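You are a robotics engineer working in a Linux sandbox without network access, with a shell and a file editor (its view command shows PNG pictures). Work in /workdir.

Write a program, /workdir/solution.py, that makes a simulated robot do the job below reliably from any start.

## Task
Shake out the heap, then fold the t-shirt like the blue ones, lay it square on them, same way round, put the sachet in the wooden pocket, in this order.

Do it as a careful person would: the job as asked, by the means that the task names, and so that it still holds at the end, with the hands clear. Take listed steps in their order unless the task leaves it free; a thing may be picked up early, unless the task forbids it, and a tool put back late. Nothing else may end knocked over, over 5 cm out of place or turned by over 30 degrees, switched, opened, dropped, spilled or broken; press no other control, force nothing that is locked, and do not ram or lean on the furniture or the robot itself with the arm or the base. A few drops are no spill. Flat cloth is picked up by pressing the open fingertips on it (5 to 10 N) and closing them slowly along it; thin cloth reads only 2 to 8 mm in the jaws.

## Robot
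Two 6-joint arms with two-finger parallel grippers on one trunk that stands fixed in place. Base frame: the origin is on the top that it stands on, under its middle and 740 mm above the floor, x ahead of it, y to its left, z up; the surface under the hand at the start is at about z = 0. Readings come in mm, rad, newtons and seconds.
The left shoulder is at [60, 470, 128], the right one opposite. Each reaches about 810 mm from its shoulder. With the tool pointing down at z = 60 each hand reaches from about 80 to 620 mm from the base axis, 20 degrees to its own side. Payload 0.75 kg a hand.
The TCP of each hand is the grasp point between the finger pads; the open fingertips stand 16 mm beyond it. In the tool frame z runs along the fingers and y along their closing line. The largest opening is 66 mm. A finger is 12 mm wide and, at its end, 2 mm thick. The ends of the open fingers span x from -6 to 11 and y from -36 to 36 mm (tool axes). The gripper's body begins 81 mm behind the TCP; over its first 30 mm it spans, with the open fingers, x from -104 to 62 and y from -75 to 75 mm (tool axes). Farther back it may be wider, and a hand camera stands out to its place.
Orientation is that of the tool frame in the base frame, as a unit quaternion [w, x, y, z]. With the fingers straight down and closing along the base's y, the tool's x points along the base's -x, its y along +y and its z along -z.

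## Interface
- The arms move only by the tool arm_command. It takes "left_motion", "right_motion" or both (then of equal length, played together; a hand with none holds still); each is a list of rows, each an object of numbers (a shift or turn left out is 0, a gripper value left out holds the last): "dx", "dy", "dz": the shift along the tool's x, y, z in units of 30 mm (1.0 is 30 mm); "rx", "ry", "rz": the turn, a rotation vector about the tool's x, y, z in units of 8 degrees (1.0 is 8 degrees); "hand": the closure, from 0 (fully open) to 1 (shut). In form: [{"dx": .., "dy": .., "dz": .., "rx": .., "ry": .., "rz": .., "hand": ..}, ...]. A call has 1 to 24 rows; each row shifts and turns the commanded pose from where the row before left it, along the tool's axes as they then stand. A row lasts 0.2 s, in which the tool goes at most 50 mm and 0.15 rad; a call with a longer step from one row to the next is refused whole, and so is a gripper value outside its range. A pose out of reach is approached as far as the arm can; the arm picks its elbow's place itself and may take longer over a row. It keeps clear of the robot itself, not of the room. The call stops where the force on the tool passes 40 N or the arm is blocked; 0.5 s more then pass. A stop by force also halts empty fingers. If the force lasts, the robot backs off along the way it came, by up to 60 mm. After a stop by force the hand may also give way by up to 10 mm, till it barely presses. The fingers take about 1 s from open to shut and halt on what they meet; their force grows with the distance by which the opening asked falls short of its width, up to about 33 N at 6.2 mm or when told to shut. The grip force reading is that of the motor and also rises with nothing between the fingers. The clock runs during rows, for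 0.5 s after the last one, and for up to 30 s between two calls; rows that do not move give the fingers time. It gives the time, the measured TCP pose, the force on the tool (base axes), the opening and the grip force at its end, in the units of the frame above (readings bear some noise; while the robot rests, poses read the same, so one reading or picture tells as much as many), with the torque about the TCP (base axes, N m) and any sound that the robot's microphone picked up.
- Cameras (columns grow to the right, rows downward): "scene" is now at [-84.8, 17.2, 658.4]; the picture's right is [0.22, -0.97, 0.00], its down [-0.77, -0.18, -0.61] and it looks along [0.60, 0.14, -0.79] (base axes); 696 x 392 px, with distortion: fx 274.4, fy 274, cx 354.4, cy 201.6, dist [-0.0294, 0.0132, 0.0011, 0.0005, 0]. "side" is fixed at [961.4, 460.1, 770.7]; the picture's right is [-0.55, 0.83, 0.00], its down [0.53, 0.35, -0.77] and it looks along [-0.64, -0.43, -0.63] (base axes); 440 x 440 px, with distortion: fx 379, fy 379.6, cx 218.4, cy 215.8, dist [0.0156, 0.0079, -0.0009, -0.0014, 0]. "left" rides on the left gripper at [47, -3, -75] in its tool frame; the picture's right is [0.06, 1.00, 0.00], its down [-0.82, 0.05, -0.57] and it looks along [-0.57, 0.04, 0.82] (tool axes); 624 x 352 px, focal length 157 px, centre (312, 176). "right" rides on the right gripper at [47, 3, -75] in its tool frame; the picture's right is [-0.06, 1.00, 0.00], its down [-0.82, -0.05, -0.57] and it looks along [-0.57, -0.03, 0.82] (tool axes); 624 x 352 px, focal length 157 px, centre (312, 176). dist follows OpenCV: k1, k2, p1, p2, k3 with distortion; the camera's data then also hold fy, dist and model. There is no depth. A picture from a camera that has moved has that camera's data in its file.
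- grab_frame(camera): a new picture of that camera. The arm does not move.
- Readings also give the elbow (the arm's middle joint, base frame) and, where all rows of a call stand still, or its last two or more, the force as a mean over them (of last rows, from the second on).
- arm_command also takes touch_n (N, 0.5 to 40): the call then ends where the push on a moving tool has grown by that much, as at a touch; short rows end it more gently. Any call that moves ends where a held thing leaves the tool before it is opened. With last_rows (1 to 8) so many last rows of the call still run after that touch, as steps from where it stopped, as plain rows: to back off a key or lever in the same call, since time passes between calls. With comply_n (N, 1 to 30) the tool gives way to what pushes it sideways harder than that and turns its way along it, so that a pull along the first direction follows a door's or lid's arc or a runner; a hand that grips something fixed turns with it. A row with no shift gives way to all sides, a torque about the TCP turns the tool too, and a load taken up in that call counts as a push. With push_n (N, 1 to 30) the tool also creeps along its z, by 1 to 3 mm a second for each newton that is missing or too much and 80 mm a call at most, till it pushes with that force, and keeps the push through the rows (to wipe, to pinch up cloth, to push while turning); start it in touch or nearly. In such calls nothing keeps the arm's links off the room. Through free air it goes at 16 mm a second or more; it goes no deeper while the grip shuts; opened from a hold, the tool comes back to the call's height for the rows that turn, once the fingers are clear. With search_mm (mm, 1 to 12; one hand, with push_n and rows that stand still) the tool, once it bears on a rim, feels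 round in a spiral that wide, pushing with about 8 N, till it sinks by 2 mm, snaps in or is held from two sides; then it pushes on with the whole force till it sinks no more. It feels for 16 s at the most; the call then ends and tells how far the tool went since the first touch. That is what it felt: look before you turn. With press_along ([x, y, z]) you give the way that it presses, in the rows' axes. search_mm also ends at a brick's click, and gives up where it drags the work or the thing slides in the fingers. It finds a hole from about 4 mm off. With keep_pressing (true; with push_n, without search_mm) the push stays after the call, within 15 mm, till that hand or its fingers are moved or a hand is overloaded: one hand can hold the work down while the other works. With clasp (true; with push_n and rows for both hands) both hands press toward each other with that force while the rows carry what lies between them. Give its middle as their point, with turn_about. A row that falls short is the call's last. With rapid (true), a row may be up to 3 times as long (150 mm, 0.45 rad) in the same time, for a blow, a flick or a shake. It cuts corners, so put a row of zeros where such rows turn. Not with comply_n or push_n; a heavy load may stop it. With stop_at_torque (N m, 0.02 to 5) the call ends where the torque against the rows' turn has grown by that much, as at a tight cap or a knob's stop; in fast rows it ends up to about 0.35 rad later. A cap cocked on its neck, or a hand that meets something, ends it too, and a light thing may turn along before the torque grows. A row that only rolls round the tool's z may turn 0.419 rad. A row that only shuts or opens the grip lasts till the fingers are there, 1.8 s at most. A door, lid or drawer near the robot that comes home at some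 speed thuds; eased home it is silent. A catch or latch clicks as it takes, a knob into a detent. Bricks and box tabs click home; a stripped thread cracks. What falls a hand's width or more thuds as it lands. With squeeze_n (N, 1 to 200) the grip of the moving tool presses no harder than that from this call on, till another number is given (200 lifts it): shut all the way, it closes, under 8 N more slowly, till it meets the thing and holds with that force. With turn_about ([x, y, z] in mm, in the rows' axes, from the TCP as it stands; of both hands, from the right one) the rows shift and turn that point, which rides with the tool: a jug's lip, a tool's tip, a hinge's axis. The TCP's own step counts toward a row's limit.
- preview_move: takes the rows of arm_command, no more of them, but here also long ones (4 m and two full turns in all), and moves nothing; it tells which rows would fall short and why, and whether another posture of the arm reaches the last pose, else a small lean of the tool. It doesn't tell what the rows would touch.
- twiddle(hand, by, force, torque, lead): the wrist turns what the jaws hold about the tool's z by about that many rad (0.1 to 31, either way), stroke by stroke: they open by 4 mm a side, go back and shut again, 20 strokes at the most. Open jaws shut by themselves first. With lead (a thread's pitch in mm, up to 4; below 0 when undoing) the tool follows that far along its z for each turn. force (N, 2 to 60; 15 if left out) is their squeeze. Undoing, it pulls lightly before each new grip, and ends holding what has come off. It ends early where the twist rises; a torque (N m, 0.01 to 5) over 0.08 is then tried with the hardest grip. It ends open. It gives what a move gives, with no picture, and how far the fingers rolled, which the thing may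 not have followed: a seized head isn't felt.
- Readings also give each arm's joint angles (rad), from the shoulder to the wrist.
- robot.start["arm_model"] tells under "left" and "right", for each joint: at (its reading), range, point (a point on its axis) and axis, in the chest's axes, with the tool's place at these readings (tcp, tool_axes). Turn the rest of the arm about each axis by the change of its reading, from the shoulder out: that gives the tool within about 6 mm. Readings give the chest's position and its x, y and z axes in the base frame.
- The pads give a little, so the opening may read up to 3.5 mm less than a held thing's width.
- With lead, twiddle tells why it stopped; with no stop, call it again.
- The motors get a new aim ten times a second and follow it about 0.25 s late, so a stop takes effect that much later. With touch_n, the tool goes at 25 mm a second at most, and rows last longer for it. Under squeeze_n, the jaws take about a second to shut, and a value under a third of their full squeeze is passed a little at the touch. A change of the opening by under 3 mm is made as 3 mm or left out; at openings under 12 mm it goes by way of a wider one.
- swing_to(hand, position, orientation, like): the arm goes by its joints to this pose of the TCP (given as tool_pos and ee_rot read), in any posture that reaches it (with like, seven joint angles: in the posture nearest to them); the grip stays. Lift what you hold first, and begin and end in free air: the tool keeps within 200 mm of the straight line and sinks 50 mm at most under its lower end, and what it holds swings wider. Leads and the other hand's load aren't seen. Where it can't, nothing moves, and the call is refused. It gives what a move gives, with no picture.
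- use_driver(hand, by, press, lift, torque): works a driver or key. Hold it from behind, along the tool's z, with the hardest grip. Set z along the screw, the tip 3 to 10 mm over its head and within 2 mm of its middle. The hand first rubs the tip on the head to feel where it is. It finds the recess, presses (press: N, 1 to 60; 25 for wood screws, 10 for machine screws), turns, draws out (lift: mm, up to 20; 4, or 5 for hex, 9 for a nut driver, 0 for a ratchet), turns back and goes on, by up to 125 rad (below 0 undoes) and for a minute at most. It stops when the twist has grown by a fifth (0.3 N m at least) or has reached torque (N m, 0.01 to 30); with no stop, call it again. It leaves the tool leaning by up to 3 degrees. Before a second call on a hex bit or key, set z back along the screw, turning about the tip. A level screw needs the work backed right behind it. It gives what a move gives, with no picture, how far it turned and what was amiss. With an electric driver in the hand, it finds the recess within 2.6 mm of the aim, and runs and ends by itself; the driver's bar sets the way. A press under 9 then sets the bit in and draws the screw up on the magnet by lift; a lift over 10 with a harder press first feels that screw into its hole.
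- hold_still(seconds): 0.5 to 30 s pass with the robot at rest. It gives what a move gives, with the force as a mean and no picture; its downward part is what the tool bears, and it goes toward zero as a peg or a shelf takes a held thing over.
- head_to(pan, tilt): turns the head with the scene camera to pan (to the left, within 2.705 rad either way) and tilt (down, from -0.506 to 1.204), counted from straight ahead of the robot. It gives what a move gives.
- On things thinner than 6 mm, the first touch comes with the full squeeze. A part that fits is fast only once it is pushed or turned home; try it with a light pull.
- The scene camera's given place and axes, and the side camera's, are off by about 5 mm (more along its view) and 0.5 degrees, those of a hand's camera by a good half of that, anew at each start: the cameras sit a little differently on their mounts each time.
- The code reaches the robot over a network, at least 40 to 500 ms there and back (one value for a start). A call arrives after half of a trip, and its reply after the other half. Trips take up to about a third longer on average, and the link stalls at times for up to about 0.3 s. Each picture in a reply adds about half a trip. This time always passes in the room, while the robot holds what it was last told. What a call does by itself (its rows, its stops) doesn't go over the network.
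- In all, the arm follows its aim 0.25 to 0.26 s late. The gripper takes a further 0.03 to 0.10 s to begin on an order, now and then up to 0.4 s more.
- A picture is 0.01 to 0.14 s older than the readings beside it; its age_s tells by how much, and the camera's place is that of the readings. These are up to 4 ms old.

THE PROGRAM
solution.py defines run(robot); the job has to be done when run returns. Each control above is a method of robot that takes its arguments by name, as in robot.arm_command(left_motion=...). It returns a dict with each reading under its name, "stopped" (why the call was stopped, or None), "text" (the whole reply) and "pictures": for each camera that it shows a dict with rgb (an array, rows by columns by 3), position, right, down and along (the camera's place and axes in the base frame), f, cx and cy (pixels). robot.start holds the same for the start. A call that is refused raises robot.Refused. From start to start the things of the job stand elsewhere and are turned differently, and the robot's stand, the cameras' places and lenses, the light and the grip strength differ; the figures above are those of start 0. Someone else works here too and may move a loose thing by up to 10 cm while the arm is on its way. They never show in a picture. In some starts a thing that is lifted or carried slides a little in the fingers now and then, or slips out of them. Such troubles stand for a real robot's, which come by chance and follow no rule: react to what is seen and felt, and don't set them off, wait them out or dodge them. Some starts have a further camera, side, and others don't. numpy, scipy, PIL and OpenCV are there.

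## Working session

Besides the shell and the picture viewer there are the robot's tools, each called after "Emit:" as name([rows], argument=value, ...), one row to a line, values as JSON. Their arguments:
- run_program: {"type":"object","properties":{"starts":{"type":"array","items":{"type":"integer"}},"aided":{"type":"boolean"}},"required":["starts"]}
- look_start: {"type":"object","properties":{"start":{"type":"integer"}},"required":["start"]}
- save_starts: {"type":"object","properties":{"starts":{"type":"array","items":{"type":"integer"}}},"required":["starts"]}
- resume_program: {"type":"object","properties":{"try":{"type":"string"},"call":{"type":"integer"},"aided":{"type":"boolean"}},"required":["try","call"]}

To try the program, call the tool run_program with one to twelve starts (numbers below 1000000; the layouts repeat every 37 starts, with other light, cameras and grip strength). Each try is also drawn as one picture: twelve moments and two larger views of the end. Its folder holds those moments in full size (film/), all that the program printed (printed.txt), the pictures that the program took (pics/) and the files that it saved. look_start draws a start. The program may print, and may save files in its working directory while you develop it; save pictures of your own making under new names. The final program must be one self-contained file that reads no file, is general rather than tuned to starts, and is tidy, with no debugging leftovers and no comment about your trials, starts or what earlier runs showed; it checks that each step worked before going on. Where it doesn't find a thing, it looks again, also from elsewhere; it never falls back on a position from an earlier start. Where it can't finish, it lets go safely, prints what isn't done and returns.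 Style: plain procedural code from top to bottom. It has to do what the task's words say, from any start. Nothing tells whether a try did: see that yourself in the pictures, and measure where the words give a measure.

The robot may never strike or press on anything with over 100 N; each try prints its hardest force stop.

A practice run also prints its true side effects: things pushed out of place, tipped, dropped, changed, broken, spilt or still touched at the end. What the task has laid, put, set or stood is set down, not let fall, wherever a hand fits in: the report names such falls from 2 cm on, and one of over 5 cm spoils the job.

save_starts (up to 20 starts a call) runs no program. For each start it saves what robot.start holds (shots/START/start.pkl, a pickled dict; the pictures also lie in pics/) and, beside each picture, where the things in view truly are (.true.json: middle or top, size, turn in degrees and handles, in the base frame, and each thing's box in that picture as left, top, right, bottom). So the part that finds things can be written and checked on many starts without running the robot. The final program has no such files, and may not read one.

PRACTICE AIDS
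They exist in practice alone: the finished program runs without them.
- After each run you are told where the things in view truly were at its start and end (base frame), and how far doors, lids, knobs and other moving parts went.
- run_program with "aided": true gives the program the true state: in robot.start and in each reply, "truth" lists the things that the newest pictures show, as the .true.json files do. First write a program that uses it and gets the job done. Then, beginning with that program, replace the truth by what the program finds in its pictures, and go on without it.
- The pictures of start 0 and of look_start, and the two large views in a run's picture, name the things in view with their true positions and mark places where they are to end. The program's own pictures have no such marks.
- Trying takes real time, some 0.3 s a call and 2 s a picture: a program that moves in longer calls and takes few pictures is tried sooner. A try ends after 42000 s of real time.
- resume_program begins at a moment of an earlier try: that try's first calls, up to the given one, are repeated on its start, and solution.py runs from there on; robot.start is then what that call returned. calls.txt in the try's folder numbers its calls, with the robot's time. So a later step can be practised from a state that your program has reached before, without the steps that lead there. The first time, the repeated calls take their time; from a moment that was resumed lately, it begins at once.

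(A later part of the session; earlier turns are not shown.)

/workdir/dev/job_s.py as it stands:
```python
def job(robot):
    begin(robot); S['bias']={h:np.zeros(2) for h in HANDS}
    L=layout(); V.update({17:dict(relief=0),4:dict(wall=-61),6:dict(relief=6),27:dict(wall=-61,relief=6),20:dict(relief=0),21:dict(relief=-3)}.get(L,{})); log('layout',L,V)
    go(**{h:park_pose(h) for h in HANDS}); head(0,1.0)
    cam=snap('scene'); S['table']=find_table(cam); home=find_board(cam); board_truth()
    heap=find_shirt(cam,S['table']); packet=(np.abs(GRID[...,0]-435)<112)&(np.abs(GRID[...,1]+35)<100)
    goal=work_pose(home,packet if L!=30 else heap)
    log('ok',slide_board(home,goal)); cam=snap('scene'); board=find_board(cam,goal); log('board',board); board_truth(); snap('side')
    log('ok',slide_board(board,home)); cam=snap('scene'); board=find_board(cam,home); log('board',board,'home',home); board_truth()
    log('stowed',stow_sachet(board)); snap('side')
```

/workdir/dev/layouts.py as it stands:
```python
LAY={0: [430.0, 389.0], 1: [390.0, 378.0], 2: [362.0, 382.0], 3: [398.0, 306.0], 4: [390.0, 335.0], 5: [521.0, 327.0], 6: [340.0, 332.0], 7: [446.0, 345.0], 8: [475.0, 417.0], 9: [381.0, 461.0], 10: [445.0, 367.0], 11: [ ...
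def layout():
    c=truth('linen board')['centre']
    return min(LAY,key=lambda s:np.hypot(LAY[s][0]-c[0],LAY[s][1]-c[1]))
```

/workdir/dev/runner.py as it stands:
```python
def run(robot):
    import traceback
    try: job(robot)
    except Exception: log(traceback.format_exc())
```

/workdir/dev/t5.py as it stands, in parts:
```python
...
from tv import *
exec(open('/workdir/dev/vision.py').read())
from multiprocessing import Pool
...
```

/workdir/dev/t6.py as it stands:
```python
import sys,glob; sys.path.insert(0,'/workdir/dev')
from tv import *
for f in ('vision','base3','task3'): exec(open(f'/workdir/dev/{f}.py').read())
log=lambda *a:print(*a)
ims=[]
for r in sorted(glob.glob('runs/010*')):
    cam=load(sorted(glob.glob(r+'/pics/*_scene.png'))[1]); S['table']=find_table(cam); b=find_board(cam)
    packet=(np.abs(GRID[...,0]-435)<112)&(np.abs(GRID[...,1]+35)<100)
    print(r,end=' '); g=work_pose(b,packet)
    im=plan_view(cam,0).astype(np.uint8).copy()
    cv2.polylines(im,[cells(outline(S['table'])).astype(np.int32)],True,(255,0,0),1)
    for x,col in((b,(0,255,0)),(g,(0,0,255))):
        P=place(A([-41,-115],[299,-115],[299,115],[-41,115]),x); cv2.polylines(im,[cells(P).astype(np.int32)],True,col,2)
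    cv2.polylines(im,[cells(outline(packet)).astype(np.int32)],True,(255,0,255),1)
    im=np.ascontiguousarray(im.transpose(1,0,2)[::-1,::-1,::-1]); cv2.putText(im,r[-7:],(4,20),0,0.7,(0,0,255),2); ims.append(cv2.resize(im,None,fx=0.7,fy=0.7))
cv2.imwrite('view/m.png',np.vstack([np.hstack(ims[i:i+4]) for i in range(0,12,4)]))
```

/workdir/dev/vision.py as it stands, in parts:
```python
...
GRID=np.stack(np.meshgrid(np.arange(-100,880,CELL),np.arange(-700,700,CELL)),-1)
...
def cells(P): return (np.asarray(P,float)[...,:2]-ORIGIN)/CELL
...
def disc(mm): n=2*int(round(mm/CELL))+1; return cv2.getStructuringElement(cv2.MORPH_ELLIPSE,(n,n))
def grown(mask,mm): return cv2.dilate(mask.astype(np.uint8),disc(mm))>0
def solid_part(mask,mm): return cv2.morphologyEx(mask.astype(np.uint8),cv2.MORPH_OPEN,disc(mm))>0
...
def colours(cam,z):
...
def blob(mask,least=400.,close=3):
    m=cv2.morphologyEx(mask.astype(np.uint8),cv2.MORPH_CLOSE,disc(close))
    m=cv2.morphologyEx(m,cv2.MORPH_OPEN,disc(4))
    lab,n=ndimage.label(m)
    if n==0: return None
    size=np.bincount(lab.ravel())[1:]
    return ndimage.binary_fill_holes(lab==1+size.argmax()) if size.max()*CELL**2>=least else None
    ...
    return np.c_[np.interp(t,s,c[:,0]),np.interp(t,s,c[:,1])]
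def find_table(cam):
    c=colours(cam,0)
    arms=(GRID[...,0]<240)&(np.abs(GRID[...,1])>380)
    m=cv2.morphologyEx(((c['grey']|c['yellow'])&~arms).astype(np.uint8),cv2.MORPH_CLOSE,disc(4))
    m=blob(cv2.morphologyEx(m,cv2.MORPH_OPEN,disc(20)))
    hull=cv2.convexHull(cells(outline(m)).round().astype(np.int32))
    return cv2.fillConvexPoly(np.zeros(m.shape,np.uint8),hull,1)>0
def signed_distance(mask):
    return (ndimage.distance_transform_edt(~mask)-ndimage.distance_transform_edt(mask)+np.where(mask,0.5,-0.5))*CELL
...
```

View /workdir/view/m.png

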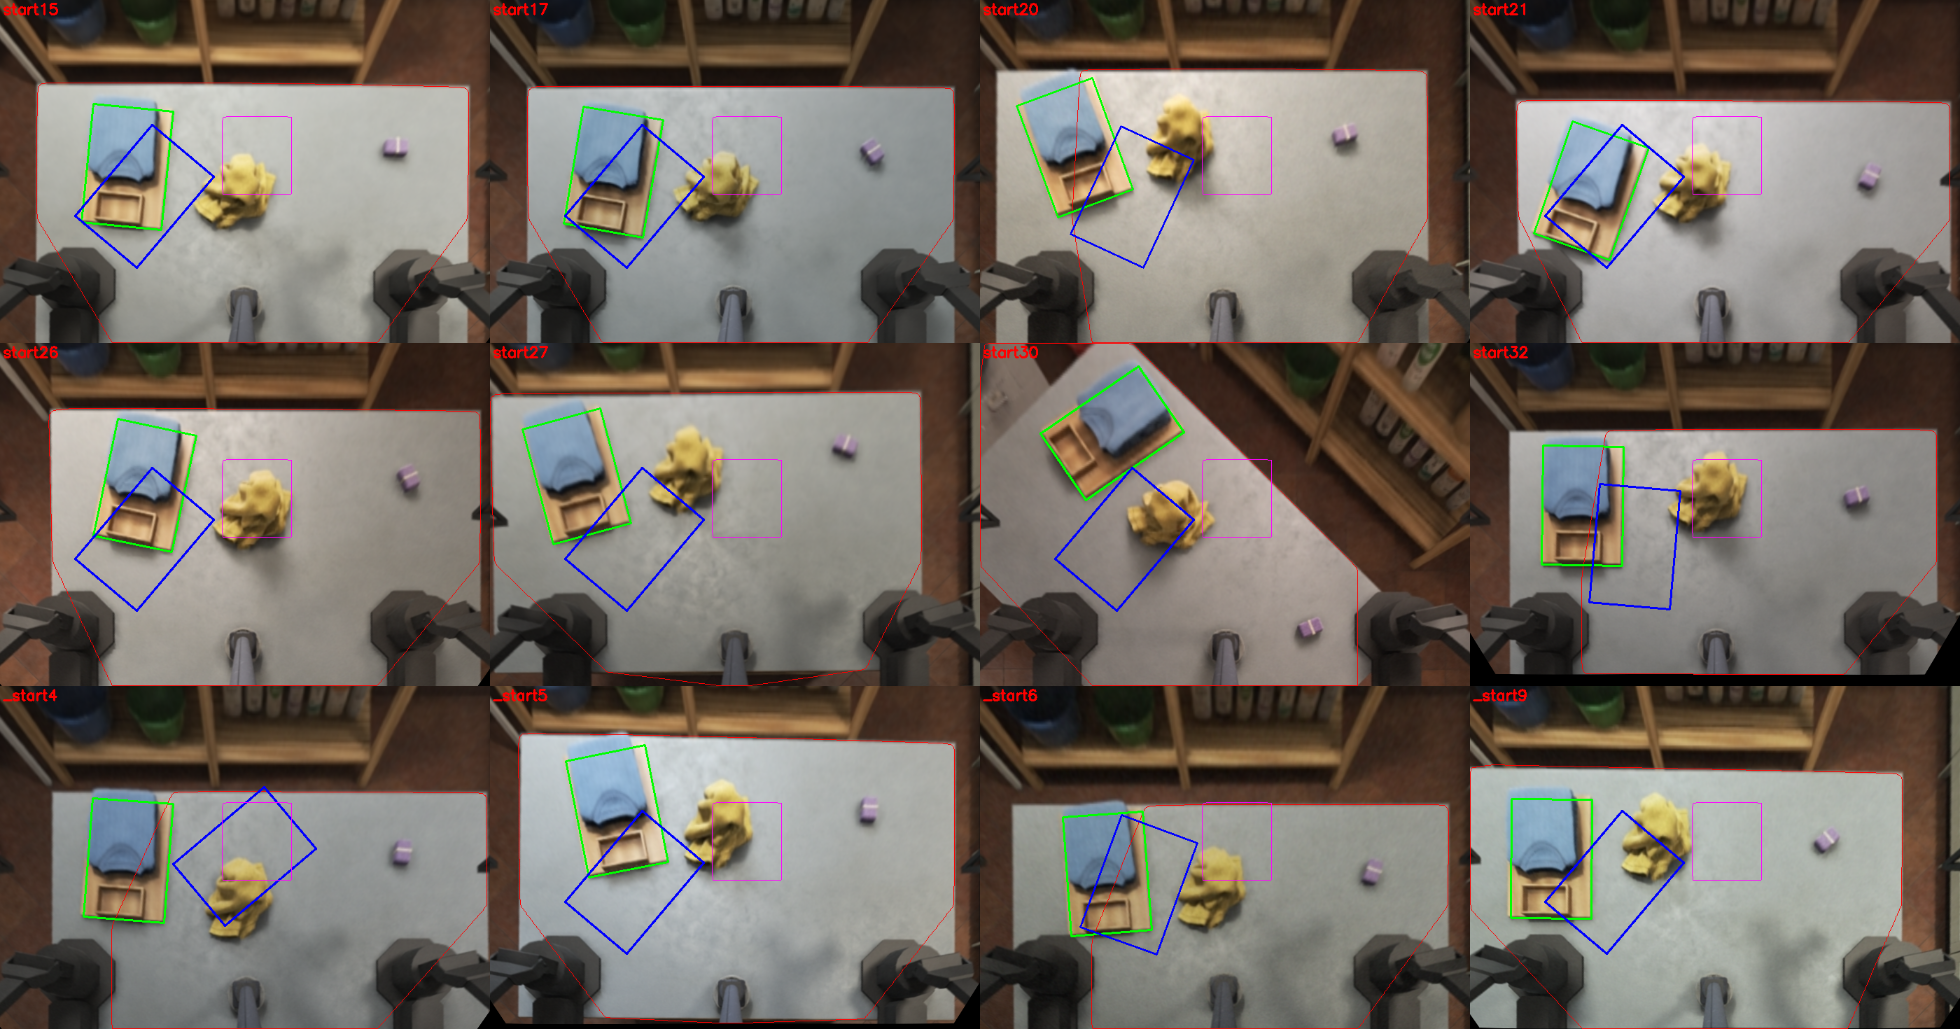

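```bash
cd /workdir && python3 - <<'EOF'
s=open('dev/vision.py').read()
old=s[s.index("def find_table"):s.index("def signed_distance")]
new='''def filled_hull(P): return cv2.fillConvexPoly(np.zeros(GRID.shape[:2],np.uint8),cv2.convexHull(cells(P).round().astype(np.int32)),1)>0
def find_table(cam):
    c=colours(cam,0)
    arms=(GRID[...,0]<240)&(np.abs(GRID[...,1])>380)
    m=cv2.morphologyEx(((c['grey']|c['yellow'])&~arms).astype(np.uint8),cv2.MORPH_CLOSE,disc(4))
    main=blob(solid_part(m,20)); pile=blob(c['blue']&grown(main,260),15000)
    if pile is not None: main|=grown(pile,110)&solid_part(m,10)&(GRID[...,0]<GRID[main][:,0].max())
    return filled_hull(GRID[main])
'''
open('dev/vision.py','w').write(s.replace(old,new))
EOF
python3 dev/t6.py
```

```text
runs/010_start15 work pose (np.float64(24.638098333344637), array([220., 370., -40.]), np.float64(679.9360680378676))
runs/010_start17 work pose (np.float64(22.719147640642888), array([220., 370., -40.]), np.float64(679.9360680378676))
runs/010_start20 work pose (np.float64(34.31447314433598), array([220., 370., -40.]), np.float64(679.9360680378676))
runs/010_start21 work pose (np.float64(19.329479708079322), array([220., 370., -40.]), np.float64(679.9360680378676))
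runs/010_start26 work pose (np.float64(25.99761930243067), array([220., 370., -40.]), np.float64(679.9360680378676))
runs/010_start27 work pose (np.float64(35.04503589555956), array([220., 370., -40.]), np.float64(679.9360680378676))
runs/010_start30 work pose (np.float64(30.057253329459066), array([220., 370., -40.]), np.float64(679.9360680378676))
runs/010_start32 work pose (np.float64(26.47345346648757), array([220., 370., -40.]), np.float64(679.9360680378676))
runs/010_start4 work pose (np.float64(24.310770729621126), array([220., 370., -40.]), np.float64(679.9360680378676))
runs/010_start5 work pose (np.float64(34.75066837513265), array([220., 370., -40.]), np.float64(679.9360680378676))
runs/010_start6 work pose (np.float64(26.958828663486976), array([220., 370., -40.]), np.float64(679.9360680378676))
runs/010_start9 work pose (np.float64(28.090644366402653), array([220., 370., -40.]), np.float64(679.9360680378676))
```

View /workdir/view/m.png

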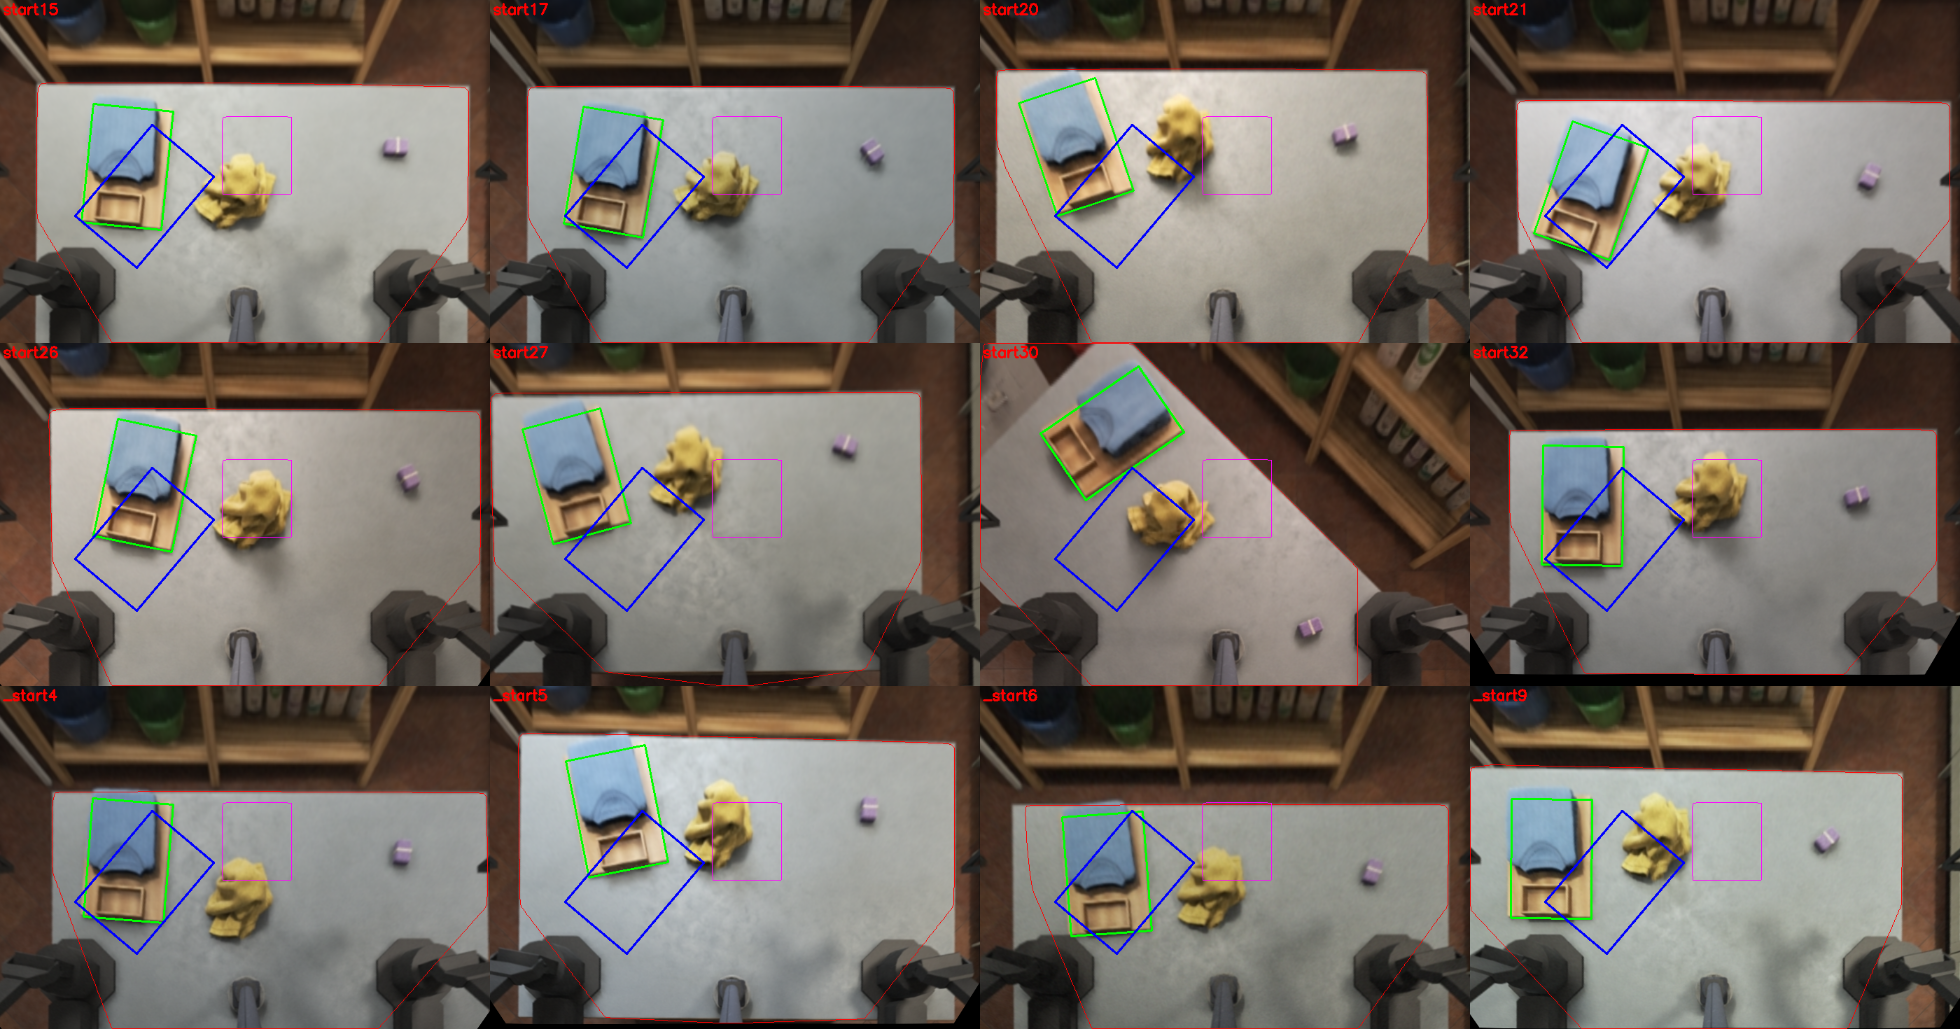

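```bash
cd /workdir && dev/mk.sh dev/layouts.py dev/vision.py dev/base3.py dev/task3.py dev/job_s.py dev/runner.py
```

```text
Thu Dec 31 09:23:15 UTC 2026
```

Emit:
run_program(starts=[17,4,6,20,27,30,21,5], aided=true)

```text
start 17: the program ran to its end; ended at 94 s after 56 calls; force stops 0; side effects: none; picture: runs/012_start17/film.png
truly, at the start (base frame, mm): yellow t-shirt middle [327.0, 45.0, 32.0], its own corners (two of the hem, then the upper outer ends) [[402.0, 19.0, 1.0], [332.0, 39.0, 1.0], [318.0, 155.0, 1.0], [348.0, -47.0, 1.0]], the middle of its top edge [258.0, 97.0, 5.0], 21% lying open; sachet middle [435.0, -394.0, 11.0], turned 35.0 degrees; wooden pocket top [259.0, 370.0, 8.0], turned 80.0 degrees; folded blue t-shirt middle [433.0, 337.0, 39.0], turned 81.0 degrees; linen board middle [386.0, 348.0, 13.0], turned 80.0 degrees; folded blue t-shirt middle [433.0, 348.0, 18.0], turned 79.0 degrees
truly, at the end (base frame, mm): yellow t-shirt middle [381.0, 156.0, 27.0], its own corners (two of the hem, then the upper outer ends) [[404.0, 56.0, 2.0], [378.0, 136.0, 1.0], [442.0, 236.0, 1.0], [309.0, 67.0, 1.0]], the middle of its top edge [371.0, 250.0, 5.0], 22% lying open; sachet middle [287.0, 361.0, 19.0], turned -78.0 degrees; wooden pocket top [284.0, 367.0, 8.0], turned 101.0 degrees; linen board middle [411.0, 390.0, 13.0], turned 101.0 degrees; folded blue t-shirt middle [459.0, 397.0, 39.0], turned 101.0 degrees; folded blue t-shirt middle [455.0, 395.0, 18.0], turned 100.0 degrees

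start 4: the program ran to its end; ended at 74 s after 52 calls; force stops 0; side effects: none; picture: runs/012_start4/film.png
truly, at the start (base frame, mm): yellow t-shirt middle [271.0, 15.0, 32.0], its own corners (two of the hem, then the upper outer ends) [[341.0, 52.0, 1.0], [279.0, 15.0, 1.0], [185.0, 84.0, 1.0], [353.0, -32.0, 1.0]], the middle of its top edge [185.0, 1.0, 5.0], 20% lying open; sachet middle [401.0, -437.0, 11.0], turned -6.0 degrees; wooden pocket top [261.0, 345.0, 8.0], turned 86.0 degrees; folded blue t-shirt middle [438.0, 328.0, 39.0], turned 86.0 degrees; linen board middle [390.0, 335.0, 13.0], turned 86.0 degrees; folded blue t-shirt middle [437.0, 337.0, 18.0], turned 85.0 degrees
truly, at the end (base frame, mm): yellow t-shirt middle [274.0, 245.0, 31.0], its own corners (two of the hem, then the upper outer ends) [[325.0, 163.0, 2.0], [259.0, 204.0, 25.0], [162.0, 292.0, 5.0], [222.0, 103.0, 2.0]], the middle of its top edge [207.0, 335.0, 43.0], 26% lying open; sachet middle [259.0, 351.0, 19.0], turned -100.0 degrees; wooden pocket top [261.0, 344.0, 8.0], turned 82.0 degrees; linen board middle [389.0, 326.0, 13.0], turned 82.0 degrees; folded blue t-shirt middle [437.0, 317.0, 39.0], turned 83.0 degrees; folded blue t-shirt middle [436.0, 328.0, 18.0], turned 82.0 degrees

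start 6: the program ran to its end; ended at 135 s after 81 calls; force stops 1, the hardest at 49 N; side effects: none; picture: runs/012_start6/film.png
truly, at the start (base frame, mm): yellow t-shirt middle [288.0, 29.0, 32.0], its own corners (two of the hem, then the upper outer ends) [[363.0, 55.0, 1.0], [295.0, 28.0, 1.0], [213.0, 111.0, 1.0], [361.0, -30.0, 1.0]], the middle of its top edge [201.0, 28.0, 5.0], 20% lying open; sachet middle [334.0, -414.0, 11.0], turned -19.0 degrees; wooden pocket top [212.0, 323.0, 8.0], turned 94.0 degrees; folded blue t-shirt middle [389.0, 333.0, 39.0], turned 95.0 degrees; linen board middle [340.0, 332.0, 13.0], turned 94.0 degrees; folded blue t-shirt middle [384.0, 334.0, 18.0], turned 93.0 degrees
truly, at the end (base frame, mm): yellow t-shirt middle [290.0, 164.0, 29.0], its own corners (two of the hem, then the upper outer ends) [[362.0, 101.0, 2.0], [276.0, 124.0, 3.0], [208.0, 194.0, 1.0], [281.0, 32.0, 1.0]], the middle of its top edge [191.0, 219.0, 21.0], 23% lying open; sachet middle [117.0, 285.0, 21.0], turned -94.0 degrees; wooden pocket top [214.0, 322.0, 8.0], turned 94.0 degrees; linen board middle [343.0, 331.0, 13.0], turned 94.0 degrees; folded blue t-shirt middle [391.0, 332.0, 39.0], turned 95.0 degrees; folded blue t-shirt middle [387.0, 334.0, 18.0], turned 93.0 degrees

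start 20: the program ran to its end; ended at 74 s after 54 calls; force stops 0; side effects: none; picture: runs/012_start20/film.png
truly, at the start (base frame, mm): yellow t-shirt middle [466.0, 116.0, 32.0], its own corners (two of the hem, then the upper outer ends) [[540.0, 143.0, 1.0], [473.0, 115.0, 1.0], [391.0, 197.0, 1.0], [540.0, 58.0, 1.0]], the middle of its top edge [379.0, 114.0, 5.0], 20% lying open; sachet middle [488.0, -344.0, 11.0], turned 108.0 degrees; wooden pocket top [342.0, 379.0, 8.0], turned 109.0 degrees; linen board middle [465.0, 420.0, 13.0], turned 109.0 degrees; folded blue t-shirt middle [511.0, 433.0, 39.0], turned 109.0 degrees; folded blue t-shirt middle [507.0, 435.0, 18.0], turned 108.0 degrees
truly, at the end (base frame, mm): yellow t-shirt middle [445.0, 94.0, 28.0], its own corners (two of the hem, then the upper outer ends) [[517.0, 134.0, 1.0], [443.0, 76.0, 1.0], [399.0, 182.0, 1.0], [535.0, 61.0, 1.0]], the middle of its top edge [347.0, 55.0, 5.0], 21% lying open; sachet middle [347.0, 376.0, 19.0], turned 108.0 degrees; wooden pocket top [343.0, 377.0, 8.0], turned 109.0 degrees; linen board middle [466.0, 419.0, 13.0], turned 109.0 degrees; folded blue t-shirt middle [512.0, 433.0, 39.0], turned 110.0 degrees; folded blue t-shirt middle [509.0, 436.0, 18.0], turned 108.0 degrees

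start 27: the program ran to its end; ended at 83 s after 54 calls; force stops 1, the hardest at 48 N; side effects: none; picture: runs/012_start27/film.png
truly, at the start (base frame, mm): yellow t-shirt middle [493.0, 126.0, 32.0], its own corners (two of the hem, then the upper outer ends) [[572.0, 134.0, 1.0], [500.0, 122.0, 1.0], [440.0, 222.0, 1.0], [552.0, 51.0, 1.0]], the middle of its top edge [409.0, 144.0, 5.0], 20% lying open; sachet middle [568.0, -315.0, 11.0], turned 67.0 degrees; wooden pocket top [378.0, 421.0, 8.0], turned 104.0 degrees; linen board middle [503.0, 453.0, 13.0], turned 104.0 degrees; folded blue t-shirt middle [550.0, 462.0, 39.0], turned 105.0 degrees; folded blue t-shirt middle [546.0, 461.0, 18.0], turned 104.0 degrees
truly, at the end (base frame, mm): yellow t-shirt middle [485.0, 121.0, 24.0], its own corners (two of the hem, then the upper outer ends) [[564.0, 137.0, 1.0], [502.0, 164.0, 2.0], [405.0, 173.0, 2.0], [556.0, 55.0, 1.0]], the middle of its top edge [377.0, 58.0, 7.0], 26% lying open; sachet middle [367.0, 414.0, 28.0], turned -77.0 degrees; wooden pocket top [366.0, 442.0, 8.0], turned 101.0 degrees; linen board middle [492.0, 466.0, 13.0], turned 101.0 degrees; folded blue t-shirt middle [541.0, 473.0, 39.0], turned 102.0 degrees; folded blue t-shirt middle [536.0, 471.0, 18.0], turned 100.0 degrees

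start 30: the program ran to its end; ended at 118 s after 70 calls; force stops 0; side effects: linen board was pushed out of place; picture: runs/012_start30/film.png
truly, at the start (base frame, mm): yellow t-shirt middle [369.0, 153.0, 32.0], its own corners (two of the hem, then the upper outer ends) [[436.0, 110.0, 1.0], [372.0, 146.0, 1.0], [387.0, 262.0, 1.0], [368.0, 59.0, 1.0]], the middle of its top edge [315.0, 221.0, 5.0], 20% lying open; sachet middle [60.0, -237.0, 11.0], turned -68.0 degrees; wooden pocket top [555.0, 432.0, 8.0], turned 34.0 degrees; folded blue t-shirt middle [652.0, 284.0, 39.0], turned 35.0 degrees; linen board middle [627.0, 325.0, 13.0], turned 34.0 degrees; folded blue t-shirt middle [660.0, 291.0, 18.0], turned 33.0 degrees
truly, at the end (base frame, mm): yellow t-shirt middle [507.0, 277.0, 27.0], its own corners (two of the hem, then the upper outer ends) [[619.0, 254.0, 2.0], [532.0, 248.0, 17.0], [415.0, 247.0, 4.0], [561.0, 125.0, 6.0]], the middle of its top edge [385.0, 265.0, 17.0], 29% lying open; sachet middle [420.0, 362.0, 19.0], turned 144.0 degrees; wooden pocket top [426.0, 360.0, 8.0], turned 127.0 degrees; linen board middle [529.0, 437.0, 13.0], turned 127.0 degrees; folded blue t-shirt middle [570.0, 463.0, 39.0], turned 127.0 degrees; folded blue t-shirt middle [561.0, 471.0, 18.0], turned 126.0 degrees

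start 21: the program ran to its end; ended at 65 s after 43 calls; force stops 1, the hardest at 54 N; side effects: none; picture: runs/012_start21/film.png
truly, at the start (base frame, mm): yellow t-shirt middle [336.0, 45.0, 32.0], its own corners (two of the hem, then the upper outer ends) [[415.0, 46.0, 1.0], [342.0, 41.0, 1.0], [290.0, 145.0, 1.0], [387.0, -34.0, 1.0]], the middle of its top edge [253.0, 71.0, 5.0], 21% lying open; sachet middle [361.0, -446.0, 11.0], turned -25.0 degrees; wooden pocket top [212.0, 385.0, 8.0], turned 70.0 degrees; folded blue t-shirt middle [378.0, 323.0, 39.0], turned 71.0 degrees; folded blue t-shirt middle [380.0, 328.0, 18.0], turned 70.0 degrees; linen board middle [333.0, 342.0, 13.0], turned 70.0 degrees
truly, at the end (base frame, mm): yellow t-shirt middle [329.0, 70.0, 26.0], its own corners (two of the hem, then the upper outer ends) [[416.0, 48.0, 2.0], [335.0, 56.0, 1.0], [316.0, 168.0, 1.0], [370.0, -34.0, 1.0]], the middle of its top edge [255.0, 114.0, 2.0], 21% lying open; sachet middle [208.0, 381.0, 19.0], turned -110.0 degrees; wooden pocket top [208.0, 388.0, 8.0], turned 70.0 degrees; linen board middle [330.0, 344.0, 13.0], turned 70.0 degrees; folded blue t-shirt middle [375.0, 326.0, 39.0], turned 71.0 degrees; folded blue t-shirt middle [376.0, 330.0, 18.0], turned 70.0 degrees

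start 5: the program ran to its end; ended at 76 s after 48 calls; force stops 0; side effects: none; picture: runs/012_start5/film.png
truly, at the start (base frame, mm): yellow t-shirt middle [465.0, 34.0, 32.0], its own corners (two of the hem, then the upper outer ends) [[540.0, 60.0, 1.0], [472.0, 33.0, 1.0], [390.0, 116.0, 1.0], [538.0, -25.0, 1.0]], the middle of its top edge [378.0, 33.0, 5.0], 20% lying open; sachet middle [524.0, -381.0, 11.0], turned -3.0 degrees; wooden pocket top [395.0, 301.0, 8.0], turned 102.0 degrees; linen board middle [521.0, 327.0, 13.0], turned 102.0 degrees; folded blue t-shirt middle [569.0, 334.0, 39.0], turned 102.0 degrees; folded blue t-shirt middle [565.0, 333.0, 18.0], turned 101.0 degrees
truly, at the end (base frame, mm): yellow t-shirt middle [468.0, 37.0, 30.0], its own corners (two of the hem, then the upper outer ends) [[540.0, 60.0, 1.0], [472.0, 33.0, 1.0], [410.0, 125.0, 1.0], [538.0, -25.0, 1.0]], the middle of its top edge [376.0, 35.0, 5.0], 20% lying open; sachet middle [392.0, 307.0, 19.0], turned -83.0 degrees; wooden pocket top [390.0, 303.0, 8.0], turned 99.0 degrees; linen board middle [518.0, 322.0, 13.0], turned 99.0 degrees
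```

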